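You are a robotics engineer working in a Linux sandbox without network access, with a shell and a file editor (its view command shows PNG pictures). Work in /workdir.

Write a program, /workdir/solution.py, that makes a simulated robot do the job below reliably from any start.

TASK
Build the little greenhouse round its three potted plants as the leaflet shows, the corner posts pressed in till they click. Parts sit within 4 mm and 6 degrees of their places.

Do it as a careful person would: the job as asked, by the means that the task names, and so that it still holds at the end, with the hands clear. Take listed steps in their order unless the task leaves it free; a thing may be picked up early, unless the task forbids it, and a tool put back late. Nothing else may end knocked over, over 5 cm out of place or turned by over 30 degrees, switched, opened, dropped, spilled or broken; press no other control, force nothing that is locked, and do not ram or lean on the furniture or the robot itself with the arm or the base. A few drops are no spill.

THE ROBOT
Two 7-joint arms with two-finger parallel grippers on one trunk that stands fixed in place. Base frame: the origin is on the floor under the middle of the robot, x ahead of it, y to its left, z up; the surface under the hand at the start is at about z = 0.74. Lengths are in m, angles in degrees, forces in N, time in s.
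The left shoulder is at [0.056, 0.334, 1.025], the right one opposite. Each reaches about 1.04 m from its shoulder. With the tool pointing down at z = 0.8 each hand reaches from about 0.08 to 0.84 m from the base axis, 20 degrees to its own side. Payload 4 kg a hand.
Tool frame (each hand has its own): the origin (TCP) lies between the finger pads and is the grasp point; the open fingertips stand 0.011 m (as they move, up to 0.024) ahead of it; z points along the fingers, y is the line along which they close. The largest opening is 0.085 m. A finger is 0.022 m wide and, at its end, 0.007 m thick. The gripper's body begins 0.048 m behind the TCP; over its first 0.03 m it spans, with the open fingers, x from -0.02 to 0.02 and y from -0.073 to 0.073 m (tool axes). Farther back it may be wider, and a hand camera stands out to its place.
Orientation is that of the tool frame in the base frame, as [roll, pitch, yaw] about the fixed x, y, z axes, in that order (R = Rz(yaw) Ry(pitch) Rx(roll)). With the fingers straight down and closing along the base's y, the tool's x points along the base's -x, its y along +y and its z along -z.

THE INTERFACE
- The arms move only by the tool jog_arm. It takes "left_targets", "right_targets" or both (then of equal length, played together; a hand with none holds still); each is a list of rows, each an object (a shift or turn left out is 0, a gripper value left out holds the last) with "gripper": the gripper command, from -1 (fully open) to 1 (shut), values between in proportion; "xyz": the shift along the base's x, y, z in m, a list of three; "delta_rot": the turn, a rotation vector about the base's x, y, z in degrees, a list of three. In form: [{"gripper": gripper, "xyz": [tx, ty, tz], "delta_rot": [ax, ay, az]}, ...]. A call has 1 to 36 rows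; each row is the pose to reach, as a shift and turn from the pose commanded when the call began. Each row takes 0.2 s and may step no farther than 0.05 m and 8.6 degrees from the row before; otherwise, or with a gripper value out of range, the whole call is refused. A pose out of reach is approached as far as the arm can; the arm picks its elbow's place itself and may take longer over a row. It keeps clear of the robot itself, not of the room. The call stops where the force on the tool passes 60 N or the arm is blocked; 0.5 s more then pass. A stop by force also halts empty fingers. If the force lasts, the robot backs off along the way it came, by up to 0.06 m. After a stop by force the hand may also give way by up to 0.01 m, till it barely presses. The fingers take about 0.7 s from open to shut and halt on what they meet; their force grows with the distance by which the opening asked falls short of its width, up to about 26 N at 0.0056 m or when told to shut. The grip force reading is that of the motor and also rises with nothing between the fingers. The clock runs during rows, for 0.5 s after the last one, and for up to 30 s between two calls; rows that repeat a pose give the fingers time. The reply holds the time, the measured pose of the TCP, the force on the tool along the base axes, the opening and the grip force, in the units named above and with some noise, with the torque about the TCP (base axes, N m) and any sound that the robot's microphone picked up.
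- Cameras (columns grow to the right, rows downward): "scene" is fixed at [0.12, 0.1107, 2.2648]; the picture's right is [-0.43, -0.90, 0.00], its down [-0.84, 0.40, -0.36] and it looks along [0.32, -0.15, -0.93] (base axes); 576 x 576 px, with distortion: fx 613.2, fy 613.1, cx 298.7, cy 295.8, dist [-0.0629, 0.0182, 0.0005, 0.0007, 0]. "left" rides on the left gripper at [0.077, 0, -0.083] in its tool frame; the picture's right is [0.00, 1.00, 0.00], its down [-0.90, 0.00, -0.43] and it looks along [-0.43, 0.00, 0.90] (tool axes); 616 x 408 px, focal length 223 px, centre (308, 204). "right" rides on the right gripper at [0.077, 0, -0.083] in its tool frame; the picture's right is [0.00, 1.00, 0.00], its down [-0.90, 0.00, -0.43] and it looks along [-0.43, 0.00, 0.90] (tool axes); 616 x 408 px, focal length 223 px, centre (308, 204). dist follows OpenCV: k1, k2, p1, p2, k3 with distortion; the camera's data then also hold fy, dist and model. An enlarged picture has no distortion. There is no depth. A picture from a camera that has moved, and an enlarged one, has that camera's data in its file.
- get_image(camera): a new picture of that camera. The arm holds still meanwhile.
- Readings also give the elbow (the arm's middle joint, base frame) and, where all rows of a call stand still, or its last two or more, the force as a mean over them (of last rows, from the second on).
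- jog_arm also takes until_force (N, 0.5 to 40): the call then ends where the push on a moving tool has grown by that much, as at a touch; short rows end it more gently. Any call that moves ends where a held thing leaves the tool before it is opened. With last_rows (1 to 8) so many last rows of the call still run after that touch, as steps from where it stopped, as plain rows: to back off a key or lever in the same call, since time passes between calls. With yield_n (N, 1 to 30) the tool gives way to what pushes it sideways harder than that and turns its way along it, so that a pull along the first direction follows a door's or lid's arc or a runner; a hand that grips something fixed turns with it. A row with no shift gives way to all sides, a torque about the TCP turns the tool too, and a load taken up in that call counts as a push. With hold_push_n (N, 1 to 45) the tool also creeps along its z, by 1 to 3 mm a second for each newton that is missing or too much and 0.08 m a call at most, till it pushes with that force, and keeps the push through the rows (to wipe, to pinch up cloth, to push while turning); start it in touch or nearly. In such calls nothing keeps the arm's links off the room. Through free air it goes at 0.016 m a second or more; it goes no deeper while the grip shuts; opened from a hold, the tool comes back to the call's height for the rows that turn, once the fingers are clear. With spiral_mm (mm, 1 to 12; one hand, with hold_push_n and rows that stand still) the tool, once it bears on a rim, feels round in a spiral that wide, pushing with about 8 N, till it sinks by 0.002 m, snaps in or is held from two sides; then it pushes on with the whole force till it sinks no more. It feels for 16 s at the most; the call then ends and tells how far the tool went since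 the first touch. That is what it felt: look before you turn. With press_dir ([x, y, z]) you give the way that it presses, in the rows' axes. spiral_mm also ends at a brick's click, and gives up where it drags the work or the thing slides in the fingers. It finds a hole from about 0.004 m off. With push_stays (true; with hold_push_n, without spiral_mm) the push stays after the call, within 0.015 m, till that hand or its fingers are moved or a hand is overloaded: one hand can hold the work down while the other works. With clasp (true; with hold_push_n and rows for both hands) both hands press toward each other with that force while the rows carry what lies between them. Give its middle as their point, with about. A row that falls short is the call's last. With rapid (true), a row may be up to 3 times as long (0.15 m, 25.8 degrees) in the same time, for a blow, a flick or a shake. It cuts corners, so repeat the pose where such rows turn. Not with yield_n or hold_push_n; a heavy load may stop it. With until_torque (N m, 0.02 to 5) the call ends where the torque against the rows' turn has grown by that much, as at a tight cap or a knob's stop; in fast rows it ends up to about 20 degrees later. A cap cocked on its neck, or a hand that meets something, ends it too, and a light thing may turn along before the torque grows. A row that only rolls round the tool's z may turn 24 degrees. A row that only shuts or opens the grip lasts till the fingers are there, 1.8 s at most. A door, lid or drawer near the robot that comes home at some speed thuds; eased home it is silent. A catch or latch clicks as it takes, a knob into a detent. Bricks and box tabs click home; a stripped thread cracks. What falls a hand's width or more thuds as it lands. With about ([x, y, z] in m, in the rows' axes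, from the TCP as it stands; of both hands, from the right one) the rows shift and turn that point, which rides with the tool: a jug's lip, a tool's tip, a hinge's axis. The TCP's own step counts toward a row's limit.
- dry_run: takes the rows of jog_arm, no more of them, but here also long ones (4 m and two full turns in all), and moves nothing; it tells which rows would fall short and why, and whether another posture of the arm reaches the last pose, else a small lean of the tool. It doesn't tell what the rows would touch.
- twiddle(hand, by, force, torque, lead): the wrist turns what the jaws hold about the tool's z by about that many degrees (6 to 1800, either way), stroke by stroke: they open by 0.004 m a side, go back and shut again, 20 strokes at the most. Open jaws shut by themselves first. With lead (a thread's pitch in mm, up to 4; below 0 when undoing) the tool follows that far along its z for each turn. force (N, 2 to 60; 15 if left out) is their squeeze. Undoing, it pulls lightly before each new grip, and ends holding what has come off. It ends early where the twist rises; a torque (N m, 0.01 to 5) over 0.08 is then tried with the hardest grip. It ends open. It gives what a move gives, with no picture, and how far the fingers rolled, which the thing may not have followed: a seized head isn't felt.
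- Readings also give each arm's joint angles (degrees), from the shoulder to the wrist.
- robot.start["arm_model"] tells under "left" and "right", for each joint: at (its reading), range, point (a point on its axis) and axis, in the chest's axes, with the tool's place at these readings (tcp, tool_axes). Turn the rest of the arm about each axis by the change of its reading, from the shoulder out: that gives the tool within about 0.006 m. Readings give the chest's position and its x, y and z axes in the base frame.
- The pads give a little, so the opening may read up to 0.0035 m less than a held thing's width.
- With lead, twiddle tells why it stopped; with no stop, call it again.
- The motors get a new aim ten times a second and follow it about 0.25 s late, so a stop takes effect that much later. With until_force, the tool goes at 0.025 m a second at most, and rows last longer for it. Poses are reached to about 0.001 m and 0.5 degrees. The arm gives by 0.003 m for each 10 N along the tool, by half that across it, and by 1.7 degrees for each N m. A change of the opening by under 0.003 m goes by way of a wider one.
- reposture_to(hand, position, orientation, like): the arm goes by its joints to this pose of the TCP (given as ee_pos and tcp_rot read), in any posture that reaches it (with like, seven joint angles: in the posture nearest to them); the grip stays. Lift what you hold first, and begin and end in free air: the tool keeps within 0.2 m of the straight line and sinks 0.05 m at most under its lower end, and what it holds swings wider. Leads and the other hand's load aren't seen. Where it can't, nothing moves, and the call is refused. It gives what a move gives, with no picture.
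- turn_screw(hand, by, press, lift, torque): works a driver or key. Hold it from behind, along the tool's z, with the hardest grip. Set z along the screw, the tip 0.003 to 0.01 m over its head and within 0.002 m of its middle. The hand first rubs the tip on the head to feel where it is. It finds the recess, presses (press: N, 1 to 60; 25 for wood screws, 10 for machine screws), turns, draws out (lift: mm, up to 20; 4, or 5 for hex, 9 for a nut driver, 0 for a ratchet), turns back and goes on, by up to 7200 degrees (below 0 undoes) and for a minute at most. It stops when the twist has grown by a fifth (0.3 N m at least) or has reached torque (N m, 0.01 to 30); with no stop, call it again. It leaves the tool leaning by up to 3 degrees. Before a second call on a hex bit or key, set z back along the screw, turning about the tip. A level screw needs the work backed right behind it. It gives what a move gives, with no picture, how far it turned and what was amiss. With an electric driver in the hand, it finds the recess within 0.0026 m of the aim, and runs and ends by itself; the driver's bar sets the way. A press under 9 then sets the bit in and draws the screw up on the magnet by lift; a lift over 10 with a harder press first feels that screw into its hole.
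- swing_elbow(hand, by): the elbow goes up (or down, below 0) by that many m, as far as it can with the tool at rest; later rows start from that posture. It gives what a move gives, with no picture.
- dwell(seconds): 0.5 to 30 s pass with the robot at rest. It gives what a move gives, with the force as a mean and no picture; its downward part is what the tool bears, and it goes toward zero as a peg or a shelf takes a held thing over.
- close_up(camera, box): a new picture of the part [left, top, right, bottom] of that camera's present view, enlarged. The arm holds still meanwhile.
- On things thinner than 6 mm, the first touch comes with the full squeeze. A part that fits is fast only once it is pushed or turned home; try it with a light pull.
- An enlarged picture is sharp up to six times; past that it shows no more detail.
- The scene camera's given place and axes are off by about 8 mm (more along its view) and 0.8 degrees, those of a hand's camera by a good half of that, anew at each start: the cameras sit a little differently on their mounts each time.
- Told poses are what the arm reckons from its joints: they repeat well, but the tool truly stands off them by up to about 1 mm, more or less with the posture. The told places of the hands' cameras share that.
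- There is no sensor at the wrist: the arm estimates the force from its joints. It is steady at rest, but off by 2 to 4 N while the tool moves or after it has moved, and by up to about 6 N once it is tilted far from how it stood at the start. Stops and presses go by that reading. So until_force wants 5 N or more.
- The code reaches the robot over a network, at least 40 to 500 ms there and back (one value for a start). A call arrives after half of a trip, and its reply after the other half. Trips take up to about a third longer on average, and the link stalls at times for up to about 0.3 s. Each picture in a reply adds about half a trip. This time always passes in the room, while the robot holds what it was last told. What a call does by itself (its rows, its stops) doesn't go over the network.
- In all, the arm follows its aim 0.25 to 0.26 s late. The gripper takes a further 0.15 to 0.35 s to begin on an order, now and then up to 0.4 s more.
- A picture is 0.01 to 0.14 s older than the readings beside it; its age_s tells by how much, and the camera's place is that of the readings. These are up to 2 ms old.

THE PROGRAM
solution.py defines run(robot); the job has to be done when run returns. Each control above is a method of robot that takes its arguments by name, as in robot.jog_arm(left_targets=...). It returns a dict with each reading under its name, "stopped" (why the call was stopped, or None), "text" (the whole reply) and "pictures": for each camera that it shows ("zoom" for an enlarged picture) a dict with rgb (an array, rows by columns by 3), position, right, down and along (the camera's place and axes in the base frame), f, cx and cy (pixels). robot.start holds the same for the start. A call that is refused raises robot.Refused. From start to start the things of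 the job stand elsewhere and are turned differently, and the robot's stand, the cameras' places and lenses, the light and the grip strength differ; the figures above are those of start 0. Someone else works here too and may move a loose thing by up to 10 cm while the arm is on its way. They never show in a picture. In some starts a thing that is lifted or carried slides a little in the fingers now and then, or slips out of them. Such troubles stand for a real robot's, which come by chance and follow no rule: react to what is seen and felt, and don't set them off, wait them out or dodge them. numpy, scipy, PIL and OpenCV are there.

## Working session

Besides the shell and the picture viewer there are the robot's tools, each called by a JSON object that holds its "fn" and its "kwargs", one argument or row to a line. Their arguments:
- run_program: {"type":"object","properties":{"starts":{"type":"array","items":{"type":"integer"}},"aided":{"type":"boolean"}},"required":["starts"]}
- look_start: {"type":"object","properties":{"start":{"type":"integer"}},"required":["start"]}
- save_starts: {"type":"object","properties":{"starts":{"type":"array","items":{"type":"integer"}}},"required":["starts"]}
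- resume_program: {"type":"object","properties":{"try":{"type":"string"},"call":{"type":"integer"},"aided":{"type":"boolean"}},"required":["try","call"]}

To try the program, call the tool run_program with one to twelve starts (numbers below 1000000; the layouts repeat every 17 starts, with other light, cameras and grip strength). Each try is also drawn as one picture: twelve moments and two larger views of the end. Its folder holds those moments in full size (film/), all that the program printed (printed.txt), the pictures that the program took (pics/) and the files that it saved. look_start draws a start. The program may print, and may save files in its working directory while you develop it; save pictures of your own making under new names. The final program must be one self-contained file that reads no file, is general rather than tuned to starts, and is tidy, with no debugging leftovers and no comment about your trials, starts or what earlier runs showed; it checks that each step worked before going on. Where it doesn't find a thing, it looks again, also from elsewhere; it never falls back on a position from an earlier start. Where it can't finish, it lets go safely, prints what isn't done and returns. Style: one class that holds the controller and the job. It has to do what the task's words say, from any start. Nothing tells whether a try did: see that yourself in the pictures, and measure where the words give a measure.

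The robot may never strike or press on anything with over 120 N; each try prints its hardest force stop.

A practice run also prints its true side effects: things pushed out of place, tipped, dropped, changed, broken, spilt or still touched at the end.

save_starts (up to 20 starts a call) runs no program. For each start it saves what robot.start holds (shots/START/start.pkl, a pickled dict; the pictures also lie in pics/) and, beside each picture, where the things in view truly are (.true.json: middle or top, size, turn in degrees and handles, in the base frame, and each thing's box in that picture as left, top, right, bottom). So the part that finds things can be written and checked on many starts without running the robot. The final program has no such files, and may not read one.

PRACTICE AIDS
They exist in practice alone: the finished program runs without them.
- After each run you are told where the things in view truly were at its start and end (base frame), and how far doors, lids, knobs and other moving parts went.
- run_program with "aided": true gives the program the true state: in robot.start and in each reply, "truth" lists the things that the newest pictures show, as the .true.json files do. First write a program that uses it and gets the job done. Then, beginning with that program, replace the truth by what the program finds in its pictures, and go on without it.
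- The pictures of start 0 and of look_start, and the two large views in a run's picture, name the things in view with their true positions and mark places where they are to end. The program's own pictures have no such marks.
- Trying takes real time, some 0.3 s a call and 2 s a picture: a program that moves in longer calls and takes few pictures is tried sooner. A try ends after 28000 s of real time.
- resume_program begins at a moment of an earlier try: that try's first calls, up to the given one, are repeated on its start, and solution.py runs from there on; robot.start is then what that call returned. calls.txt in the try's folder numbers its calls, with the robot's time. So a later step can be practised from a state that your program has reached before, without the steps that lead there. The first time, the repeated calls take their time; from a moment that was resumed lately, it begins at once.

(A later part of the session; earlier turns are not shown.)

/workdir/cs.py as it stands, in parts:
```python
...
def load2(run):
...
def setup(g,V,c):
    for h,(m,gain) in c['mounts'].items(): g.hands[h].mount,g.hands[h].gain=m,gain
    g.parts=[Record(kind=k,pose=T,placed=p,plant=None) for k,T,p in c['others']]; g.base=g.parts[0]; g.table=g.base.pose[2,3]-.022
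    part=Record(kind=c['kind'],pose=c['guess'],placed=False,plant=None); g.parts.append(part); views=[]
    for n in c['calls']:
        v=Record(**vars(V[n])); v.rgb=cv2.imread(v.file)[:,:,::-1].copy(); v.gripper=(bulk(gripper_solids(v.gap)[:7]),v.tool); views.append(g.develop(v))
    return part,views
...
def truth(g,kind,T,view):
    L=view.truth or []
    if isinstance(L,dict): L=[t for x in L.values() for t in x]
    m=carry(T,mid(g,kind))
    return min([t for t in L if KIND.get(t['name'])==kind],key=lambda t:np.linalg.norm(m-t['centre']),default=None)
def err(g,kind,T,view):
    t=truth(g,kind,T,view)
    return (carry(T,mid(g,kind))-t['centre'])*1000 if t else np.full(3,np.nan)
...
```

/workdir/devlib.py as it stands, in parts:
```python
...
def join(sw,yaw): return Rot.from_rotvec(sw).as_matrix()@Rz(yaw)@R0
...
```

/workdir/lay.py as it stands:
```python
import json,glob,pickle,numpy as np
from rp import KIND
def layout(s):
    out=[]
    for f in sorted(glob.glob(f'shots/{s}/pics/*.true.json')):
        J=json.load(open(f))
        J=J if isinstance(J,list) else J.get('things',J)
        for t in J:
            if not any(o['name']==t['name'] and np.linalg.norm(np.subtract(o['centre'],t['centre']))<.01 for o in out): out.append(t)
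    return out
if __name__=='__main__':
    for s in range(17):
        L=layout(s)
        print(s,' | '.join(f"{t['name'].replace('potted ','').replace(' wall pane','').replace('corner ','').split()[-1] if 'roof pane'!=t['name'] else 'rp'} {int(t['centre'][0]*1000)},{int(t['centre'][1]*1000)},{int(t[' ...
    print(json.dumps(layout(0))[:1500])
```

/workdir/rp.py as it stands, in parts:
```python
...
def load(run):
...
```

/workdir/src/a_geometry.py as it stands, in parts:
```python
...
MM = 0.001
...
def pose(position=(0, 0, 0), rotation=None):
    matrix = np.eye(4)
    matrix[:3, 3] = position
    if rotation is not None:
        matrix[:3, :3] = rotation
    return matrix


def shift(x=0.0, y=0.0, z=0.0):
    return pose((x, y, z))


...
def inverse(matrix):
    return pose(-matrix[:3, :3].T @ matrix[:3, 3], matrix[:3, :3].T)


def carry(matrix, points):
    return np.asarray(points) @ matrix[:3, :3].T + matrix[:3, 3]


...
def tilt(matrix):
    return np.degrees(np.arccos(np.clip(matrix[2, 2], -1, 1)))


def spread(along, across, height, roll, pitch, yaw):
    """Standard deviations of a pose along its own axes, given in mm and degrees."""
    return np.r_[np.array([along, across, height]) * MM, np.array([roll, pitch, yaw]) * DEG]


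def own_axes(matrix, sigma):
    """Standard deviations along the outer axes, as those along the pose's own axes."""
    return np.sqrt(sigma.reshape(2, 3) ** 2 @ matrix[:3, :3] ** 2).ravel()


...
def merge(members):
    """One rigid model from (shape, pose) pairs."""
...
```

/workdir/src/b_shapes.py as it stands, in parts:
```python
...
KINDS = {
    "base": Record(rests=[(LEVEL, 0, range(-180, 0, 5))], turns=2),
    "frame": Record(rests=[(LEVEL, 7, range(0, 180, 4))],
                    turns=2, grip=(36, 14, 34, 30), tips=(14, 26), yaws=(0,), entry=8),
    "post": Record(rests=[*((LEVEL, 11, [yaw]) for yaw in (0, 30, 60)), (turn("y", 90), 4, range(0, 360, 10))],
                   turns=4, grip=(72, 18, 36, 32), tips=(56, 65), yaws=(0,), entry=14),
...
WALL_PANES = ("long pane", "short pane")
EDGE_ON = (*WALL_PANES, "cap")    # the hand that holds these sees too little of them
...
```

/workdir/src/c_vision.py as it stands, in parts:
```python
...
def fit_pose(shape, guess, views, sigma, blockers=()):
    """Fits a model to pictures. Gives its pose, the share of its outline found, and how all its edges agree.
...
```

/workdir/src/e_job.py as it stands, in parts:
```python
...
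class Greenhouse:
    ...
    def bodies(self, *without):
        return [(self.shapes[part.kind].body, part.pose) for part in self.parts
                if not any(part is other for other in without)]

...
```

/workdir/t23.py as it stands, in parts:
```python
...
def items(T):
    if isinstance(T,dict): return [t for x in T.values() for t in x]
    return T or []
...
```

```bash
cd /workdir; python3 rep.py '012*' | sed 's/np.float64//g' | cut -c1-190; grep -h "survey wall" runs/012*/dev.txt | cut -c1-30 | tr '\n' ' '
```

```text
== 012_start34 real time 1231
#194 t=310 near left post: left cost 0.6 lean 22 yaw -24>0 from [783.8 257.2 766.1]
 take #197 n1 q 0.71 step [-7.3 -2.5 2.1 1.1 0.3 24. ] err [-0.9 0.8 3.3] yaw -0.2 tilt 1.4/0
#376 t=600 near roof pane: right cost 3.7 lean 45 yaw 5>0 from [552. 321.6 755.3]
#408 t=652 examine [(1, (0.97), (0.38)), (0, (0.96), (0.37)), (49, (0.53), (0.21)), (48, (0.65), (0.25))]
   repostures 3
== 012_start35 real time 1290
#280 t=436 far wall pane: left cost 1.6 lean 22 yaw -90>-90 from [679.9 279.4 748.8]
 aim #295 n2 q 0.70 step [ 3.3 0. 0.1 0. -0.6 -0.1] err [-0.3 -3.3 -0.6] yaw -0.2 tilt 0.9/1 qs [35, 35, 35, 28, 27, 23, 34]
#315 t=486 near wall pane: left cost 0.9 lean 12 yaw -90>-90 from [630.7 279.6 748.9]
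 aim #328 n2 q 0.78 step [ 1.3 -0.4 1.1 -0.3 0.7 -0.2] err [ 0.6 -2.7 0.1] yaw -0.1 tilt 0.6/0 qs [32, 31, 32, 32, 27, 25, 31]
 aim #333 n2 q 0.84 step [ 0.1 -0.4 -0.1 -0.3 -0.5 -0. ] err [-0. -2.1 0.5] yaw -0.2 tilt 0.7/1 qs [37, 37, 33, 31, 30, 27, 36]
#392 t=602 near roof pane: right cost 8.4 lean 30 yaw -152>27 from [ 447.2 -465.3 745.6]
#423 t=655 examine [(0, (0.98), (0.4)), (0, (0.98), (0.4)), (48, (0.69), (0.23)), (47, (0.41), (0.26))]
#423 t=655 ridge cap: right cost 1.8 lean 12 yaw 90>90 from [452.3 279.7 762.6]
 site q 0.00 [0. 0. 0. 0. 0. 0.]
 site q 0.00 [0. 0. 0. 0. 0. 0.]
 site q 0.00 [0. 0. 0. 0. 0. 0.]
 rest [ 0.4 0. -2.8] F [0.1, 0.6, 2.4]
   repostures 4
== 012_start36 real time 1369
#65 t=94 potted ruby houseleek: left cost 0.2 lean 12 yaw 0>0 from [ 361.6 -146.9 740.4]
 take #72 n1 q 0.02 step [0. 0. 0. 0. 0. 0.] err [-84.4 -51.4 -0.8] yaw 0.0 tilt 0.6/0
#72 t=116 SETBACK it is not where it was expected
#235 t=344 near left post: left cost 0.2 lean 12 yaw -2>0 from [676.1 199.6 765.7]
 rest [ 0.2 -0.2 10.7] F [0.0, -0.5, -2.0]
#260 t=377 right wall pane: left cost 1.5 lean 12 yaw 87>0 from [524.6 226.7 747.7]
 aim #274 n2 q 0.81 step [ 3. -0.1 -3.4 -0. -2.7 -0.2] err [ 0.1 0.4 -0.4] yaw 0.1 tilt 2.7/3 qs [32, 32, 31, 26, 25, 25, 31]
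#317 t=466 far wall pane: left cost 0.9 lean 12 yaw 87>-90 from [628.1 291.7 748.3]
 aim #331 n2 q 0.88 step [ 1.1 0.3 -3.1 0.1 -1.2 -0.1] err [-0.3 1.1 -1.1] yaw -0.0 tilt 1.5/2 qs [37, 38, 37, 37, 26, 27, 37]
#346 t=512 near wall pane: left cost 0.9 lean 12 yaw 87>-90 from [579.3 294. 748.4]
 #358 t=531.5 jog_arm ['stopped in row 7 (left hand): the held thing left the tool; the commanded pose is now the measured one']
#358 t=532 SETBACK it slipped out of the fingers
#390 t=565 near wall pane: left cost 0.9 lean 12 yaw 88>-90 from [578.2 291. 747.7]
 aim #412 n2 q 0.88 step [-1.6 0.1 0.4 0.1 0.3 -0. ] err [ 0.8 2.1 -0.5] yaw -0.2 tilt 0.4/1 qs [34, 34, 33, 32, 31, 29, 35]
#449 t=667 far roof pane: right cost 0.9 lean 0 yaw 0>0 from [ 509.8 -304.6 756.4]
 aim #462 n1 q 0.97 step [ 0.2 0.1 -3.6 0.2 0.2 4. ] err [ 0.1 -0.3 -0.1] yaw -0.2 tilt 24.1/24 qs [49, 49, 49, 34, 29, 21, 49]
#472 t=697 near roof pane: right cost 2.3 lean 30 yaw 26>27 from [449.2 338.3 753.6]
#501 t=740 examine [(1, (0.93), (0.38)), (1, (0.93), (0.38)), (49, (0.58), (0.24)), (49, (0.53), (0.25))]
#501 t=740 ridge cap: right cost 1.5 lean 12 yaw 90>90 from [348.8 126.8 751.1]
 take #510 n2 q 0.95 step [-0. 0.1 -0.3 0.1 -0.2 0.1] err [-0.3 0.7 -3.5] yaw 0.3 tilt 0.5/0
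 site q 0.00 [0. 0. 0. 0. 0. 0.]
 site q 0.00 [0. 0. 0. 0. 0. 0.]
   repostures 4
== 012_start37 real time 1162
#378 t=545 near roof pane: right cost 4.4 lean 37 yaw 30>26 from [515.2 379.9 756.1]
#409 t=587 examine [(2, (0.96), (0.41)), (2, (0.96), (0.41)), (48, (0.55), (0.23)), (48, (0.59), (0.26))]
   repostures 2
== 012_start38 real time 1279
#89 t=132 potted white ghost plant: left cost 0.3 lean 12 yaw 0>-60 from [474. -0.3 741. ]
 take #93 n1 q 0.07 step [0. 0. 0. 0. 0. 0.] err [-17.9 -56.3 0.7] yaw 0.0 tilt 0.2/0
#93 t=142 SETBACK it is not where it was expected
#171 t=248 far right post: left cost 1.7 lean 30 yaw -0>0 from [732.9 190.8 770.6]
 take #174 n1 q 0.83 step [-0.3 -1.1 -3.7 -0.2 -0.1 0.6] err [-0.5 -0.1 2.1] yaw 0.4 tilt 0.2/0
 rest [-0.3 0.5 -2.3] F [-0.4, 1.9, 2.1] heard: snap
#191 t=277 far left post: left cost 0.2 lean 12 yaw -0>0 from [733. 310.4 764.4]
 take #198 n1 q 0.48 step [ 0.4 0.5 -0.8 -0. 0.2 0.2] err [0.3 0.2 1. ] yaw 0.6 tilt 0.3/0
#337 t=493 near wall pane: left cost 0.9 lean 12 yaw -90>-90 from [630.7 279.5 748.7]
 aim #350 n2 q 0.92 step [-2.4 0.1 0.3 -0.1 0.5 0.3] err [ 0.2 2.9 -0.4] yaw 0.6 tilt 0.4/0 qs [38, 38, 34, 34, 31, 29, 38]
 aim #355 n2 q 0.92 step [ 0.2 0.1 -0.3 0. -0.3 -0.1] err [ 0.4 2.3 -0.8] yaw 0.5 tilt 0.2/1 qs [41, 42, 39, 36, 36, 34, 41]
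 rest [ 0.4 1.5 90.3] F [-0.6, 1.3, -0.4]
 aim #362 n2 q 0.87 step [-0.5 0.2 0.3 -0. 0.2 0. ] err [ 0.4 2.7 -0.4] yaw 0.5 tilt 0.5/1 qs [41, 41, 37, 36, 34, 35, 40]
 rest [ 0. 0.7 92.2] F [-0.4, 1.9, 1.9]
 aim #369 n2 q 0.87 step [ 0.6 0. -0.3 -0. -0.3 -0. ] err [ 1.2 2.5 -0.9] yaw 0.3 tilt 0.3/1 qs [42, 42, 38, 37, 35, 36, 42]
#433 t=617 near roof pane: right cost 6.9 lean 30 yaw 30>27 from [ 560.2 -304.3 755.7]
#465 t=660 examine [(1, (0.84), (0.31)), (0, (0.85), (0.3)), (49, (0.36), (0.19)), (49, (0.35), (0.21))]
   repostures 3
== 012_start39 real time 1221
#160 t=237 far left post: left cost 0.2 lean 12 yaw 0>0 from [682.2 410. 765.2]
 take #167 n1 q 0.48 step [ 0.1 0.2 -0.6 0. 0.2 -0.4] err [ 0.3 -0.2 0.8] yaw -0.3 tilt 0.2/0
#279 t=407 far wall pane: left cost 0.9 lean 12 yaw 90>-90 from [579.7 379.8 747.7]
 inspect #308 n1 q 0.95 step [ 1.5 -0.4 0.2 -0.6 0.7 0.1] err [ 0.1 -2.2 0. ] yaw 0.2 tilt 0.9/0
#308 t=450 near wall pane: left cost 0.9 lean 12 yaw 90>-90 from [630.2 379.8 747.6]
 inspect #338 n1 q 0.92 step [ 0.7 0.2 0.1 -0.3 0.6 0.1] err [-0.6 -2.3 -0.1] yaw 0.2 tilt 0.7/0
#387 t=565 near roof pane: right cost 8.2 lean 30 yaw -141>27 from [ 513.4 -347. 748.7]
#420 t=618 examine [(1, (0.85), (0.41)), (1, (0.85), (0.41)), (48, (0.59), (0.26)), (48, (0.58), (0.26))]
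   repostures 5
== 012_start40 real time 1301
#378 t=593 near roof pane: left cost 4.0 lean 30 yaw -33>-27 from [513.8 393. 756. ]
#410 t=643 examine [(0, (0.96), (0.37)), (0, (0.96), (0.37)), (48, (0.55), (0.22)), (48, (0.58), (0.27))]
   repostures 2
== 012_start41 real time 1234
#200 t=301 near left post: left cost 0.2 lean 12 yaw 0>-0 from [733.2 309.5 764.5]
 aim #213 n1 q 0.92 step [-0. -0.1 -3.6 0.2 -0.2 -0. ] err [-0. -0.6 -0.8] yaw -0.1 tilt 0.4/0 qs [30, 32, 31, 18, 16, 15, 20]
#340 t=508 roof frame: right cost 0.5 lean 12 yaw -4>90 from [ 743.6 -375.5 748.6]
 site q 0.41 [-0.4 0. 0.1 -0. -0. -0.1]
#388 t=578 near roof pane: right cost 4.4 lean 30 yaw 33>27 from [ 566.7 -253.8 754.6]
#420 t=621 examine [(1, (0.88), (0.39)), (0, (0.88), (0.39)), (49, (0.5), (0.25)), (48, (0.58), (0.26))]
#420 t=621 ridge cap: right cost 1.9 lean 22 yaw 90>90 from [451.3 279.9 762.1]
 site q 0.00 [0. 0. 0. 0. 0. 0.]
 site q 0.00 [0. 0. 0. 0. 0. 0.]
 rest [ 0.6 -0.4 -2.6] F [-0.8, -0.7, 0.0]
   repostures 5
== 012_start44 real time 1543
#61 t=80 potted ruby houseleek: right cost 7.5 lean 90 yaw -89>-44 from [ 484. -356.7 757. ] STAGE
#283 t=432 far wall pane: left cost 0.9 lean 12 yaw -90>-90 from [630.9 379.6 748.2]
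 inspect #316 n1 q 0.93 step [ 1.3 0.2 0.1 -0.5 0.8 0. ] err [-0.1 -2.4 -0.1] yaw -0.2 tilt 1.0/0
#393 t=585 near roof pane: right cost 1.7 lean 22 yaw -28>-28 from [ 499.5 -190.2 748.4] STAGE
#408 t=615 near roof pane: left cost 1.3 lean 30 yaw 2>-0 from [474.9 33.9 739.3]
#440 t=664 examine [(1, (0.52), (0.23)), (2, (0.42), (0.21)), (49, (0.93), (0.44)), (51, (0.42), (0.19))]
#440 t=664 SETBACK no hand can take it to its place
#479 t=713 examine [(1, (0.52), (0.22)), (1, (0.52), (0.22)), (49, (0.9), (0.44)), (51, (0.44), (0.2))]
#479 t=713 SETBACK no hand can take it to its place
#516 t=750 examine [(1, (0.55), (0.24)), (1, (0.53), (0.24)), (49, (0.82), (0.44)), (51, (0.48), (0.19))]
#516 t=750 SETBACK no hand can take it to its place
#555 t=797 examine [(1, (0.5), (0.23)), (1, (0.48), (0.23)), (49, (0.89), (0.45)), (50, (0.44), (0.19))]
#555 t=797 SETBACK no hand can take it to its place
#594 t=845 examine [(1, (0.46), (0.23)), (1, (0.47), (0.23)), (49, (0.74), (0.44)), (51, (0.48), (0.18))]
#594 t=845 SETBACK no hand can take it to its place
#631 t=885 examine [(1, (0.52), (0.24)), (1, (0.52), (0.24)), (49, (0.86), (0.44)), (51, (0.48), (0.2))]
#631 t=885 SETBACK no hand can take it to its place
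   repostures 4
== 012_start45 real time 1271
#65 t=90 potted ruby houseleek: right cost 7.6 lean 90 yaw -96>-51 from [ 434.4 -346.6 758. ] STAGE
#347 t=529 roof frame: right cost 0.8 lean 12 yaw -83>90 from [ 625.7 -263.2 748.1]
 aim #362 n1 q 0.95 step [ 0.7 -0. -4.4 0.1 -0.1 -0.1] err [ 0.4 -0.1 -0.6] yaw -0.0 tilt 0.1/0 qs [55, 55, 55, 55, 18, 15, 55]
#395 t=595 near roof pane: right cost 3.3 lean 37 yaw 30>26 from [465.7 380. 755.8]
#424 t=631 examine [(1, (0.97), (0.43)), (1, (0.97), (0.43)), (49, (0.61), (0.24)), (48, (0.49), (0.26))]
   repostures 3
== 012_start46 real time 1371
#112 t=186 potted golden sedum: right cost 7.6 lean 90 yaw -98>-53 from [ 580.3 -454.8 756.3] STAGE
#151 t=285 far right post: left cost 5.2 lean 30 yaw -0>0 from [783.9 191.3 769. ]
 take #154 n1 q 0.84 step [-1.5 -1. -3.1 0.4 0.8 0.6] err [-0.8 0.5 1. ] yaw 0.4 tilt 0.5/0
#192 t=354 near right post: left cost 0.6 lean 22 yaw 1>0 from [781.3 311.2 769.5]
 take #195 n1 q 0.70 step [ 1.4 -1.2 -0.1 0.1 -0. -1.2] err [-0.8 0. 4.6] yaw 0.1 tilt 0.7/0
 take #199 n1 q 0.57 step [ 0.1 0.9 0.3 -0.3 0.1 0.1] err [-0.6 1.1 4.9] yaw 0.3 tilt 0.8/0
 take #199 n2 q 0.72 step [-0. -0.2 0.2 -0.1 -0.1 -0.1] err [-0.7 0.9 5.1] yaw 0.2 tilt 0.9/0
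 aim #205 n1 q 0.84 step [-0.3 0.4 -3.4 0.1 0.7 -0. ] err [0.2 0.9 1.8] yaw 0.4 tilt 0.8/1 qs [24, 26, 28, 18, 18, 17, 18]
 rest [0.3 1. 2.3] F [3.3, 2.1, -0.1] heard: snap
#261 t=469 left wall pane: left cost 1.6 lean 12 yaw -90>0 from [629.3 211.3 745.8]
 take #268 n1 q 0.95 step [-0.5 -0. -0.4 0. -0.3 -0.2] err [-0.6 2.3 -3.5] yaw 0.3 tilt 1.0/1
 take #268 n2 q 1.00 step [ 0.6 -0. 0.1 -0. 0.2 0.1] err [-0.6 1.5 -3.4] yaw 0.5 tilt 1.0/1
#319 t=564 near wall pane: left cost 1.6 lean 12 yaw -90>-90 from [729.9 280.7 745.1]
 take #322 n1 q 0.95 step [ 0.2 -0.6 -0.4 0.2 0. -0. ] err [-0.3 0.6 -3.8] yaw 0.5 tilt 0.9/1
 take #326 n1 q 0.95 step [ 0.4 0.1 0.2 -0.1 0. -0.2] err [-0.1 0.2 -3.6] yaw 0.3 tilt 0.8/1
 take #326 n2 q 0.95 step [ 0. 0.1 -0.1 0.1 -0.1 0.1] err [-0.2 0.2 -3.7] yaw 0.4 tilt 0.9/1
 aim #332 n2 q 0.93 step [-3.1 0.2 2.1 -0.1 0.1 0.2] err [ 0. 3.6 -2.1] yaw 0.8 tilt 0.2/0 qs [43, 43, 42, 31, 32, 27, 43]
 aim #337 n2 q 0.91 step [-0.6 0.1 0.3 0. 0.1 0.1] err [ 0.6 3.9 -2.4] yaw 0.3 tilt 0.2/0 qs [43, 43, 39, 38, 35, 32, 42]
#395 t=685 near roof pane: right cost 3.8 lean 45 yaw 1>0 from [565.1 279. 755.9]
#424 t=730 examine [(1, (0.87), (0.33)), (1, (0.87), (0.33)), (49, (0.48), (0.24)), (48, (0.53), (0.24))]
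#424 t=730 ridge cap: right cost 3.0 lean 30 yaw 92>90 from [463.2 348.1 750.5]
 site q 0.00 [0. 0. 0. 0. 0. 0.]
 site q 0.00 [0. 0. 0. 0. 0. 0.]
 aim #444 n2 q 0.95 step [ 0.5 -0. -1.2 -0. -0.2 -0. ] err [-0.1 0.5 -5. ] yaw 0.3 tilt 0.3/1 qs [33, 35, 30, 26, 17, 16, 29]
 rest [ 0.6 0.4 -2.8] F [1.4, 0.8, 3.4]
   repostures 4
== 012_start47 real time 1305
#218 t=359 right wall pane: left cost 1.6 lean 12 yaw -90>0 from [529.7 400.3 748.3]
 take #229 n2 q 0.88 step [ 0.4 1.1 1. 0.7 -0. 0.2] err [1.3 0.2 0.1] yaw 0.1 tilt 3.1/1
#386 t=640 near roof pane: right cost 3.9 lean 30 yaw -64>27 from [ 440.3 -236.4 749.1]
#417 t=696 examine [(0, (0.98), (0.4)), (0, (0.98), (0.4)), (49, (0.51), (0.27)), (47, (0.51), (0.26))]
   repostures 4
#4 t=7 survey wall -0.63499999 #4 t=8 survey wall -0.62999999 #4 t=7 survey wall -0.62499999 #4 t=7 survey wall -0.52499999 #4 t=7 survey wall -0.63999999 #4 t=7 survey wall -0.53499999 #4 t=7 survey wall -0.53499999 #4 t=7 survey wall -0.63499999 #4 t=7 survey wall -0.51999999 #4 t=7 survey wall -0.52499999 #4 t=8 survey wall -0.63499999 #4 t=8 survey wall -0.58499999 
```

```bash
cd /workdir && tail -22 runs/012_start35/dev.txt | sed 's/np.float64//g' | cut -c1-210; sed -n '/#337 t=493/,/roof frame/p' runs/012_start38/dev.txt | cut -c1-220; cat t9.py | head -60
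```

```text
  aim #410 n1 q 0.88 step [ 0.   0.1 -0.1  0.3  0.   0. ] err [ 0.5 -1.  -1.5] yaw 0.2 tilt 23.9/24 track [0. 0. 0. 0. 0. 0.] qs [41, 41, 33, 26, 10, 8, 41]
  #412 t=640.5 jog_arm ["stopped in row 12 (right hand): the force on the tool changed by as much as was asked; the commanded pose now lies on the row's line, as far along as the tool got"]
    rest [ 1.1  0.5 -0.8] F [-1.1, 1.2, 2.2] 
  inspect #417 n1 q 0.96 step [ 0.6  1.1  0.8 -0.7 -0.1  0.1] err [ 0.1 -1.1  0.3] yaw 0.0 tilt 24.7/25 track [0. 0. 0. 0. 0. 0.]
#423 t=655 examine [(0, (0.98), (0.4)), (0, (0.98), (0.4)), (48, (0.69), (0.23)), (47, (0.41), (0.26))]
#423 t=655 ridge cap: right cost 1.8 lean 12 yaw 90>90 from [452.3 279.7 762.6] 
  take #428 n1 q 0.92 step [ 0.  -0.1 -0.9 -0.   0.1  0.1] err [ 0.4 -0.2 -1. ] yaw -0.1 tilt 0.4/0 track [0. 0. 0. 0. 0. 0.]
  take #432 n1 q 0.92 step [ 0.2 -0.  -0.1 -0.2  0.  -0.2] err [ 0.4  0.  -1.1] yaw -0.3 tilt 0.6/0 track [0. 0. 0. 0. 0. 0.]
  take #432 n2 q 0.90 step [-0.1 -0.1 -0.  -0.1 -0.1  0.2] err [ 0.5 -0.1 -1.1] yaw -0.1 tilt 0.7/0 track [0. 0. 0. 0. 0. 0.]
    site q 0.81 [ 0.   0.1  0.6 -0.  -0.   0.2]
    site q 0.00 [0. 0. 0. 0. 0. 0.]
  aim #438 n2 q 0.93 step [-0.2 -0.  -0.1  0.  -0.2 -0.1] err [ 0.1  0.2 -1.8] yaw -0.1 tilt 0.3/1 track [0. 0. 0. 0. 0. 0.] qs [34, 35, 27, 26, 19, 17, 32]
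    site q 0.82 [-0.2  0.3  0.5 -0.  -0.   0.1]
    site q 0.00 [0. 0. 0. 0. 0. 0.]
  aim #443 n2 q 0.88 step [ 0.4  0.  -1.   0.   0.   0. ] err [ 0.4  0.7 -3. ] yaw 0.0 tilt 0.2/0 track [0. 0. 0. 0. 0. 0.] qs [33, 34, 30, 23, 20, 18, 33]
    site q 0.85 [ 0.   0.2  0.4 -0.  -0.   0.2]
    site q 0.00 [0. 0. 0. 0. 0. 0.]
  aim #448 n2 q 0.93 step [ 0.1 -0.  -0.7  0.  -0.2 -0. ] err [ 0.6  1.2 -3.1] yaw 0.0 tilt 0.4/0 track [0. 0. 0. 0. 0. 0.] qs [34, 34, 30, 24, 19, 18, 28]
  #452 t=696.8 jog_arm ["stopped in row 13 (right hand): the force on the tool changed by as much as was asked; the commanded pose now lies on the row's line, as far along as the tool got"]
    rest [ 0.4  0.  -2.8] F [0.1, 0.6, 2.4] 
  inspect #457 n1 q 0.58 step [-0.6  0.2 -0.   0.4 -0.  -0.1] err [ 0.9 -0.  -1.1] yaw -0.2 tilt 0.4/0 track [0. 0. 0. 0. 0. 0.]
real time 1290
#337 t=493 near wall pane: left cost 0.9 lean 12 yaw -90>-90 from [630.7 279.5 748.7] 
  take #340 n1 q 0.84 step [-0.7  1.2 -0.4 -0.4 -0.3  0.2] err [ 0.9  0.6 -0.2] yaw 0.3 tilt 1.3/0 track [0. 0. 0. 0. 0. 0.]
  take #344 n1 q 0.88 step [-0.  -0.   0.   0.  -0.   0.2] err [ 0.8  0.6 -0.1] yaw 0.5 tilt 1.4/0 track [0. 0. 0. 0. 0. 0.]
  take #344 n2 q 0.85 step [ 0.  -0.1 -0.3 -0.1  0.1 -0. ] err [ 0.8  0.5 -0.4] yaw 0.5 tilt 1.3/0 track [0. 0. 0. 0. 0. 0.]
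    site q 0.81 [-0.2 -0.3  0.3 -0.  -0.  -0. ]
    site q 0.81 [-0.1  0.3  0.3  0.  -0.1 -0.1]
  aim #350 n2 q 0.92 step [-2.4  0.1  0.3 -0.1  0.5  0.3] err [ 0.2  2.9 -0.4] yaw 0.6 tilt 0.4/0 track [0. 0. 0. 0. 0. 0.] qs [38, 38, 34, 34, 31, 29, 38]
    site q 0.81 [-0.2  0.1  0.2 -0.   0.  -0. ]
    site q 0.83 [-0.2  0.3  0.3  0.1 -0.1 -0.1]
  aim #355 n2 q 0.92 step [ 0.2  0.1 -0.3  0.  -0.3 -0.1] err [ 0.4  2.3 -0.8] yaw 0.5 tilt 0.2/1 track [0. 0. 0. 0. 0. 0.] qs [41, 42, 39, 36, 36, 34, 41]
  #359 t=517.5 jog_arm ["stopped in row 12 (left hand): the force on the tool changed by as much as was asked; the commanded pose now lies on the row's line, as far along as the tool got"]
    rest [ 0.4  1.5 90.3] F [-0.6, 1.3, -0.4] 
    site q 0.85 [ 0.  -0.4  0.3 -0.  -0.   0. ]
    site q 0.82 [-0.2  0.3  0.2  0.1 -0.1 -0.1]
  aim #362 n2 q 0.87 step [-0.5  0.2  0.3 -0.   0.2  0. ] err [ 0.4  2.7 -0.4] yaw 0.5 tilt 0.5/1 track [0. 0. 0. 0. 0. 0.] qs [41, 41, 37, 36, 34, 35, 40]
  #366 t=524.1 jog_arm ["stopped in row 9 (left hand): the force on the tool changed by as much as was asked; the commanded pose now lies on the row's line, as far along as the tool got"]
    rest [ 0.   0.7 92.2] F [-0.4, 1.9, 1.9] 
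    site q 0.84 [-0.3 -0.1  0.2 -0.  -0.  -0. ]
    site q 0.81 [-0.2  0.2  0.3  0.1 -0.1 -0.1]
  aim #369 n2 q 0.87 step [ 0.6  0.  -0.3 -0.  -0.3 -0. ] err [ 1.2  2.5 -0.9] yaw 0.3 tilt 0.3/1 track [0. 0. 0. 0. 0. 0.] qs [42, 42, 38, 37, 35, 36, 42]
    site q 0.79 [-0.3  0.4 -0.1 -0.1  0.  -0. ]
    site q 0.83 [-0.2  0.2  0.3  0.1 -0.1 -0.1]
  aim #374 n2 q 0.91 step [ 0.7 -0.   0.  -0.   0.1 -0. ] err [ 1.1  1.9 -1.5] yaw 0.3 tilt 0.3/1 track [0. 0. 0. 0. 0. 0.] qs [40, 40, 35, 35, 35, 34, 40]
  #379 t=541.9 jog_arm ["stopped in row 13 (left hand): the force on the tool changed by as much as was asked; the commanded pose now lies on the row's line, as far along as the tool got"]
    rest [ 0.3  0.4 -0.8] F [-0.3, 1.3, 1.7] 
  inspect #384 n1 q 0.79 step [ 0.1  0.4 -0.   0.2  0.4  0.1] err [0.1 0.3 0.1] yaw 0.3 tilt 0.4/0 track [0. 0. 0. 0. 0. 0.]
#384 t=546 roof frame: right cost 0.9 lean 12 yaw 86>90 from [ 672.3 -364.8  748.9] 
# offline planner test on true layouts
from t3 import *
def world(s):
    start=pickle.load(open(f'shots/{s}/start.pkl','rb')); g=Greenhouse(Record(start=start)); L=layout(s)
    post=np.mean([t['centre'] for t in L if t['name']=='corner post'],0)
    bx=round((post[0]-.108-.575)/.05)*.05+.575; by=round((post[1]-.295+.015)/.05)*.05-.015
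    g.base=Record(kind='base',pose=shift(bx,by,.762)@turn('z',-90),placed=True,plant=None); g.parts=[g.base]; g.set_wall(by-.625)
    for t in L:
        k=KIND.get(t['name'])
        if k and k!='base':
            c=g.shapes[k].corners; mid=(c.min(0)+c.max(0))/2; R=turn('z',t['yaw'])
            if t['tilt']>30: R=R@(turn('y',80.3) if k=='pot' else turn('x',49))
            g.parts.append(Record(kind=k,pose=pose(t['centre'])@R@pose(-mid),placed=False,plant=t['name'][7:] if k=='pot' else None))
    f=f'v/parts{s}.pkl'
    if os.path.exists(f):
        for k,T,pl in pickle.load(open(f,'rb')):
            for p in g.parts:
                if p.kind==k and p.plant==pl and tilt(T)>30: p.pose=T
    return g
def one(s):
    g=world(s); out=[]; t=time.time()
    for seat in g.seats:
      while not seat.part:
        try: p=g.plan(seat)
        except Setback as e:
            out.append(f'{seat.name}: FAIL'); p=Record(part=[q for q in g.parts if q.kind==seat.kind and not q.placed and q.plant==seat.plant][0],end=g.seat_pose(seat),final=True)
        else:
            a,b=p.start@p.grasp,p.end@p.grasp
            if p.cost>6 or not p.final or tilt(p.start)>20: out.append(f"{seat.name} {p.hand[0].upper()}{p.cost:.0f}({tilt(p.grasp@DOWN):.0f}) y{swing_and_yaw(a)[1]:.0f}>{swing_and_yaw(b)[1]:.0f} t{tilt(a@DOWN):.0f}>{tilt(b@DOWN):.0f}"+('' if p.final else f' STAGE {p.end[:3,3]}')+';')
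        p.part.pose=p.end
        if p.final: p.part.placed=True; seat.part=p.part
    return f'{s} {g.base.pose[:2,3]} {time.time()-t:.0f}s '+' '.join(out)
if __name__=='__main__':
    from multiprocessing import Pool
    for r in Pool(2).imap(one,[int(a) for a in sys.argv[1:]] or range(17)): print(r,flush=True)
```

```bash
cd /workdir && cat t18.py | head -40; echo ------; cat t21.py; echo -----; cat t3.py | head -30; python3 - <<'E'
import pickle
st,log=pickle.load(open('/workdir/runs/012_start38/log.pkl','rb'))
T=log[349][2]['truth']; print(T if not isinstance(T,dict) else {k:v[:2] for k,v in T.items()})
E
```

```text
from cs import *
def views_of(g,V,c,calls):
    setup(g,V,c); out=[]
    for n in calls:
        v=Record(**vars(V[n])); v.rgb=cv2.imread(v.file)[:,:,::-1].copy(); v.gripper=(bulk(gripper_solids(v.gap)[:7]),v.tool); out.append(g.develop(v))
    return out
if __name__=='__main__':
  ims=[]
  for run,first in (('010_start2',70),('010_start10',0)):
    g,V,C,log=load2(run); c=[c for c in C if c['calls'][-1]>first][0]; calls=[n for n in sorted(V) if n>first][:12]; views=views_of(g,V,c,calls)
    g.parts=[p for p in g.parts if p.kind!='cap']
    for v,p in product(views,g.parts):
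        if p.kind!='base': cover(v,g.shapes[p.kind],p.pose)
    F=g.candidates('cap',views,1); print(run,[(round(f.quality,2),show(f.pose)) for f in F[:4]])
    P=carry(F[0].pose,g.shapes['cap'].corners)
    vs=sorted(views,key=lambda v:-in_picture(v,project(v,P)).mean()*v.focal)[:2]
    for v in vs: ims.append(crop(draw(v,[(g.shapes['cap'],F[0].pose)],k=2),v,P,2,760,300))
  tile(ims,2,'v/a.png')
------
import pickle,numpy as np
np.set_printoptions(precision=1,suppress=True,linewidth=200)
R=pickle.load(open('v/ev.pkl','rb'))
for kind in ('post','cap','pot','roof pane','frame'):
    rows=[r for r in R if r['who']=='aim' and r['kind']==kind and np.isfinite(r['e0'][0])]; line=f'{kind:9} slid {[round(r["e0"][2]) for r in rows if abs(r["e0"][2])>4]}'
    for name,f in (('q.12',lambda o,z:o['q']+.12*z),('s0',lambda o,z:o['s']),('s1.1',lambda o,z:o['s']*(1+.1*z)),('s1.25',lambda o,z:o['s']*(1+.25*z))):
        B=[max(r['res'][2],key=lambda o:f(o,o is r['res'][2][0])) for r in rows]; e=np.abs([b['e'] for b in B])
        line+=f" | {name} xy {np.hypot(e[:,0],e[:,1]).max():.1f} z {np.sort(e[:,2])[-3:]} r {e[:,3:].max():.1f}"
    print(line)
for r in R:
    if r['who']=='aim' and r['kind']=='cap': print(r['run'],r['call'],r['e0'],' '.join(f"{o['s']*100:.0f}/{o['e'][2]:.1f}" for o in r['res'][2]))
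print([(r['run'],r['call'],r['res'][2][0]['e']) for r in R if r['who']=='take' and r['first'] and r['kind']=='long pane' and np.abs(r['res'][2][0]['e']).max()>2.5])
-----
# offline survey with a replayed robot
import os; os.environ['OMP_NUM_THREADS']=os.environ['OPENBLAS_NUM_THREADS']='1'
from rp import *
from lay import layout
cv2.setNumThreads(1)
def replay(run):
    g,V,log=load(run); O=V[:12]; it=iter(V[12:20])
    g.overviews=lambda:O; g.view_from=lambda *a:None; g.look_at=lambda *a:g.develop(next(it))
    return g,O
def middle(g,p):
    c=g.shapes[p.kind].corners; return carry(p.pose,(c.min(0)+c.max(0))/2)
def score(g,s):
    L=[t for t in layout(s%17) if t['name'] in KIND and KIND[t['name']]!='base']; out=[]; used=[]
    for t in L:
        k=KIND[t['name']]; c=[p for p in g.parts if p.kind==k]
        p=min(c,key=lambda p:np.linalg.norm(middle(g,p)-t['centre']),default=None)
        e=(middle(g,p)-t['centre'])*1000 if p else np.ones(3)*99
        if np.linalg.norm(e)>15: out.append(f"MISS {k} {t['centre']}"); continue
        used.append(p); per=360/KINDS[k].turns; dy=(heading(p.pose)-t['yaw']+per/2)%per-per/2 if k!='pot' else 0
        if k=='pot' and p.plant not in t['name']: out.append('NAME')
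        if np.abs(e).max()>3.6 or abs(dy)>4 or abs(tilt(p.pose)-t.get('tilt',0))>4: out.append(f"{k} e={e.round(1)} dyaw {dy:.0f} tilt {tilt(p.pose):.0f}/{t.get('tilt')}")
    out+=[f"FALSE {p.kind} {middle(g,p).round(3)}" for p in g.parts if p.kind!='base' and not any(p is u for u in used)]
    return out
def one(run):
    g,O=replay(run); t=time.time(); g.survey(); s=int(run.split('start')[1])
    pickle.dump([(p.kind,p.pose,p.plant) for p in g.parts],open(f'v/parts{s%17}.pkl','wb'))
    return f"{run} {time.time()-t:.0f}s "+'; '.join(score(g,s))
if __name__=='__main__':
    from multiprocessing import Pool
    runs=sys.argv[1:] or sorted(os.path.basename(d) for d in glob.glob('runs/008_*'))
[{'name': 'potted ruby houseleek', 'centre': [0.625, 0.045, 0.795], 'size': [0.046, 0.046, 0.066], 'yaw': -172.0, 'tilt': 0, 'foot_top_z': [0.762, 0.828]}, {'name': 'potted white ghost plant', 'centre': [0.626, -0.015, 0.796], 'size': [0.046, 0.046, 0.067], 'yaw': -4.0, 'tilt': 0, 'foot_top_z': [0.762, 0.829]}, {'name': 'potted golden sedum', 'centre': [0.625, -0.075, 0.796], 'size': [0.046, 0.046, 0.068], 'yaw': -54.0, 'tilt': 0, 'foot_top_z': [0.762, 0.83]}, {'name': 'long wall pane', 'centre': [0.569, -0.016, 0.94], 'size': [0.189, 0.003, 0.093], 'yaw': -90.0, 'tilt': 0, 'foot_top_z': [0.894, 0.987]}, {'name': 'long wall pane', 'centre': [0.68, -0.016, 0.808], 'size': [0.189, 0.003, 0.093], 'yaw': 90.0, 'tilt': 0, 'foot_top_z': [0.762, 0.855]}, {'name': 'short wall pane', 'centre': [0.626, 0.084, 0.808], 'size': [0.099, 0.003, 0.093], 'yaw': 180.0, 'tilt': 0, 'foot_top_z': [0.762, 0.855]}, {'name': 'short wall pane', 'centre': [0.625, -0.116, 0.808], 'size': [0.099, 0.003, 0.093], 'yaw': -180.0, 'tilt': 0, 'foot_top_z': [0.762, 0.855]}, {'name': 'roof frame', 'centre': [0.672, -0.366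, 0.771], 'size': [0.218, 0.128, 0.044], 'yaw': 85.0, 'tilt': 0, 'foot_top_z': [0.749, 0.793]}, {'name': 'roof pane', 'centre': [0.515, 0.28, 0.766], 'size': [0.203, 0.054, 0.018], 'yaw': -90.0, 'tilt': 0, 'foot_top_z': [0.757, 0.775]}, {'name': 'roof pane', 'centre': [0.56, -0.305, 0.766], 'size': [0.203, 0.054, 0.018], 'yaw': -90.0, 'tilt': 0, 'foot_top_z': [0.757, 0.775]}, {'name': 'ridge cap', 'centre': [0.452, 0.28, 0.765], 'size': [0.2, 0.024, 0.029], 'yaw': -90.0, 'tilt': 0, 'foot_top_z': [0.751, 0.78]}, {'name': 'corner post', 'centre': [0.57, -0.115, 0.806], 'size': [0.018, 0.018, 0.116], 'yaw': -90.0, 'tilt': 0, 'foot_top_z': [0.748, 0.864]}, {'name': 'corner post', 'centre': [0.68, 0.085, 0.806], 'size': [0.018, 0.018, 0.116], 'yaw': -90.0, 'tilt': 0, 'foot_top_z': [0.748, 0.864]}, {'name': 'corner post', 'centre': [0.57, 0.085, 0.806], 'size': [0.018, 0.018, 0.116], 'yaw': -90.0, 'tilt': 0, 'foot_top_z': [0.748, 0.864]}, {'name': 'corner post', 'centre': [0.68, -0.115, 0.806], 'size': [0.018, 0.018, 0.116], 'yaw': -90.0, 'tilt': 0, 'foot_top_z': [0.748, 0.864]}, {'name': 'slate base', 'centre': [0.625, -0.015, 0.756], 'size': [0.24, 0.15, 0.032], 'yaw': -90.0, 'tilt': 0, 'foot_top_z': [0.74, 0.772]}]
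```

```bash
cd /workdir && cat cs.py | head -50; cat > t24.py <<'E'
# wall panes: error of the grip-time hold and of the aimed hold, lengthwise, net of the site's error
from cs import *
import glob,re
np.set_printoptions(precision=1,suppress=True,linewidth=200)
for d in sorted(glob.glob('runs/01[12]_*')):
    C=pickle.load(open(d+'/cases.pkl','rb')); st,log=pickle.load(open(d+'/log.pkl','rb')); out=[]
    for i,c in enumerate(C):
        if c['who']=='aim' and c['kind'] in WALL_PANES and C[i-1]['who']=='take':
            T=log[c['calls'][0]-1][2]['truth']; m=carry(c['guess'],(0,0,.0465))
            t=min([t for t in T if 'wall pane' in t['name']],key=lambda t:np.linalg.norm(m-t['centre']))
            b=[t for t in T if t['name']=='slate base'][0]; base=[o[1] for o in c['others'] if o[0]=='base'][0]
            e=m-t['centre']; eb=base[:3,3]-b['centre']; ax=np.abs(c['guess'][:3,0]).round()
            out.append(f"{c['kind'][0]} {(e-eb)@ax*1000:+.1f} z{e[2]*1000:+.0f} t{t['tilt']}")
    print(d[5:],' | '.join(out))
E
python3 t24.py
```

```text
# replay of recorded measure cases
import os; os.environ['OMP_NUM_THREADS']=os.environ['OPENBLAS_NUM_THREADS']='1'
from rp import *
cv2.setNumThreads(1)
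def load2(run):
    d=f'/workdir/runs/{run}'; start,log=pickle.load(open(d+'/log.pkl','rb'))[:2]
    g=Greenhouse(Record(start=start)); files=sorted(glob.glob(d+'/pics/*_zoom.png'),key=lambda f:int(f.split('/')[-1].split('_')[0])); V={}
    for i,(n,k,r) in enumerate(log):
        if not isinstance(r,dict): continue
        if n=='close_up':
            f=files.pop(0); h=k['camera']; P=r['pictures']['zoom']; tool=g.tool(h)
            V[i+1]=Record(hand=h,tool=tool,gap=g.gap(h),focal=P['f'],centre=np.array([P['cx'],P['cy']]),call=i+1,file=f,lenience=0,truth=r.get('truth'))
        elif 'left_ee_pos' in r: g.reading=r
    return g,V,pickle.load(open(d+'/cases.pkl','rb')),log
def setup(g,V,c):
    for h,(m,gain) in c['mounts'].items(): g.hands[h].mount,g.hands[h].gain=m,gain
    g.parts=[Record(kind=k,pose=T,placed=p,plant=None) for k,T,p in c['others']]; g.base=g.parts[0]; g.table=g.base.pose[2,3]-.022
    part=Record(kind=c['kind'],pose=c['guess'],placed=False,plant=None); g.parts.append(part); views=[]
    for n in c['calls']:
        v=Record(**vars(V[n])); v.rgb=cv2.imread(v.file)[:,:,::-1].copy(); v.gripper=(bulk(gripper_solids(v.gap)[:7]),v.tool); views.append(g.develop(v))
    return part,views
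def mid(g,kind): c=g.shapes[kind].corners; return (c.min(0)+c.max(0))/2
def truth(g,kind,T,view):
    L=view.truth or []
    if isinstance(L,dict): L=[t for x in L.values() for t in x]
    m=carry(T,mid(g,kind))
    return min([t for t in L if KIND.get(t['name'])==kind],key=lambda t:np.linalg.norm(m-t['centre']),default=None)
def err(g,kind,T,view):
    t=truth(g,kind,T,view)
    return (carry(T,mid(g,kind))-t['centre'])*1000 if t else np.full(3,np.nan)
def crop(im,v,pts,k,w=300,h=400):
    px=project(v,pts); m=np.clip((px.min(0)+px.max(0))/2*k,(w/2,h/2),(616*k-w/2,408*k-h/2)).astype(int)
    return im[m[1]-h//2:m[1]+h//2,m[0]-w//2:m[0]+w//2]
011_start48 s +0.1 z-1 t0 | s -0.2 z-0 t0 | l +0.4 z-1 t0 | l +0.2 z-1 t1
011_start49 s +0.3 z-1 t0 | s +0.1 z-3 t0 | l -0.8 z-2 t0 | l -0.6 z-3 t0
011_start50 s -0.4 z-1 t0 | s -0.3 z-2 t0 | l -0.4 z-1 t0 | l -0.0 z+2 t1
012_start34 s -0.4 z-1 t0 | s +0.1 z-2 t0 | l +0.3 z-2 t0 | l +0.7 z-1 t0
012_start35 s -0.0 z-2 t0 | s -0.3 z-1 t0 | l -0.0 z-1 t1 | l -0.4 z-1 t0
012_start36 s -0.9 z+3 t3 | s -0.2 z-3 t0 | l +1.1 z+2 t2 | l +0.1 z-1 t1
012_start37 s +0.2 z-0 t0 | s -0.3 z-2 t1 | l -0.5 z-1 t0 | l +0.9 z-1 t0
012_start38 s -0.2 z-2 t1 | s +0.3 z-1 t0 | l -0.4 z-2 t1 | l +0.8 z-1 t0
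012_start39 s -0.3 z-1 t0 | s +0.1 z-2 t1 | l -1.0 z-2 t1 | l +0.3 z-2 t0
012_start40 s +0.1 z-2 t0 | s -0.6 z-1 t0 | l +0.4 z-1 t0 | l +0.9 z-1 t0
012_start41 s +0.7 z-2 t1 | s +0.4 z-2 t0 | l +0.1 z-1 t1 | l +0.1 z-1 t0
012_start44 s -0.2 z-2 t1 | s -0.4 z-2 t1 | l -0.3 z-1 t0 | l +1.1 z-1 t0
012_start45 s -0.7 z-1 t0 | s -1.1 z-0 t0 | l +0.3 z-1 t1 | l +0.3 z-1 t0
012_start46 s -0.7 z-1 t0 | s -0.1 z-4 t0 | l -1.3 z-4 t0 | l +0.3 z-4 t0
012_start47 s -0.0 z+0 t0 | s -0.4 z-1 t0 | l +0.1 z-1 t0 | l +0.1 z-0 t0
```

```bash
cd /workdir && cat > t25.py <<'E'
# wall panes and cap: variants of the prior in measure_hold
from cs import *
import glob,sys
np.set_printoptions(precision=1,suppress=True,linewidth=200)
VAR=[(3,3,3.5,2),(.4,.4,3.5,3),(.7,.7,3.5,3),(.4,.4,2,3)]
def one(d):
    g,V,C,log=load2(d[5:]); out=[]
    for i,c in enumerate(C):
        if c['who']=='aim' and c['kind'] in EDGE_ON and C[i-1]['who']=='take':
            part,views=setup(g,V,c)
            for v,cam in zip(views,c['cameras']): v.camera=cam; v.lenience=.45
            hold=inverse(views[0].tool)@part.pose; pivot=shift(z=KINDS[part.kind].grip[0]*MM)
            shape,guess=merge([(g.shapes[part.kind],inverse(pivot))]),part.pose@pivot; res=[]
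            b=[t for t in views[0].truth if t['name']=='slate base']; eb=(g.base.pose[:3,3]-b[0]['centre'])*1000 if b else np.zeros(3); eb[2]=0
            t=truth(g,part.kind,part.pose,views[0])
            for px,pz,rot,sink in VAR:
                sigma=np.hypot(own_axes(hold,spread(px,.4,pz,.4,rot,.4)),own_axes(guess,spread(0,0,sink,0,0,0)))
                fits=[fit_pose(shape,shift(z=-s*MM)@guess,views,sigma,[views[0].gripper,*g.bodies(part)]) for s in (0,5,10)]
                f=max(fits,key=lambda f:f.agreement*(1.2 if f is fits[0] else 1)); P=f.pose@inverse(pivot)
                e=(err(g,part.kind,P,views[0])-eb)@np.abs(P[:3,:3]).round()
                res.append([*e,tilt(P),t['tilt'],f.quality])
            out.append((d[5:],part.kind,c['calls'][0],np.array(res)))
    return out
if __name__=='__main__':
    from multiprocessing import Pool
    R=sum(Pool(2).map(one,sorted(glob.glob('runs/01[12]_*'))),[]); pickle.dump(R,open('v/ev25.pkl','wb'))
    for kind in EDGE_ON:
        A=np.array([r[3] for r in R if r[1]==kind]); print(kind,len(A))
        for k,v in enumerate(VAR): print('  ',v,'rms',np.sqrt((A[:,k,:3]**2).mean(0)),'max',np.abs(A[:,k,:3]).max(0),'tilt err',np.sort(np.abs(A[:,k,3]-A[:,k,4]))[-3:],'q',A[:,k,5].min().round(2))
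E
time python3 t25.py
```

```text
long pane 30
   (3, 3, 3.5, 2) rms [1.2 0.4 0.8] max [3.3 0.8 2.1] tilt err [0.7 0.7 0.9] q 0.65
   (0.4, 0.4, 3.5, 3) rms [0.6 0.4 1. ] max [1.4 0.8 2.2] tilt err [0.9 0.9 1.1] q 0.61
   (0.7, 0.7, 3.5, 3) rms [0.6 0.4 0.9] max [1.5 0.8 1.9] tilt err [0.9 0.9 1.4] q 0.61
   (0.4, 0.4, 2, 3) rms [0.6 0.4 1. ] max [1.4 0.8 2.5] tilt err [0.8 0.9 1. ] q 0.61
short pane 30
   (3, 3, 3.5, 2) rms [0.5 0.4 0.9] max [1.5 0.9 1.8] tilt err [0.7 0.7 1. ] q 0.68
   (0.4, 0.4, 3.5, 3) rms [0.4 0.4 0.9] max [1.  0.9 1.7] tilt err [0.7 0.7 1.4] q 0.7
   (0.7, 0.7, 3.5, 3) rms [0.4 0.4 0.9] max [1.  0.9 2. ] tilt err [0.7 0.7 1.2] q 0.7
   (0.4, 0.4, 2, 3) rms [0.4 0.4 0.9] max [1.  0.8 1.6] tilt err [0.7 0.7 1.1] q 0.7
cap 14
   (3, 3, 3.5, 2) rms [0.7 0.4 1.2] max [1.1 0.8 3.1] tilt err [0.7 0.7 1. ] q 0.78
   (0.4, 0.4, 3.5, 3) rms [1.  0.4 1.2] max [2.5 0.8 2.5] tilt err [0.7 0.9 1.1] q 0.49
   (0.7, 0.7, 3.5, 3) rms [0.9 0.4 1.2] max [2.3 0.8 2.4] tilt err [0.7 0.9 1.1] q 0.76
   (0.4, 0.4, 2, 3) rms [1.  0.4 1.1] max [2.5 0.8 2.5] tilt err [0.7 0.9 0.9] q 0.49
real	0m15.339s
user	0m28.396s
sys	0m0.192s
```

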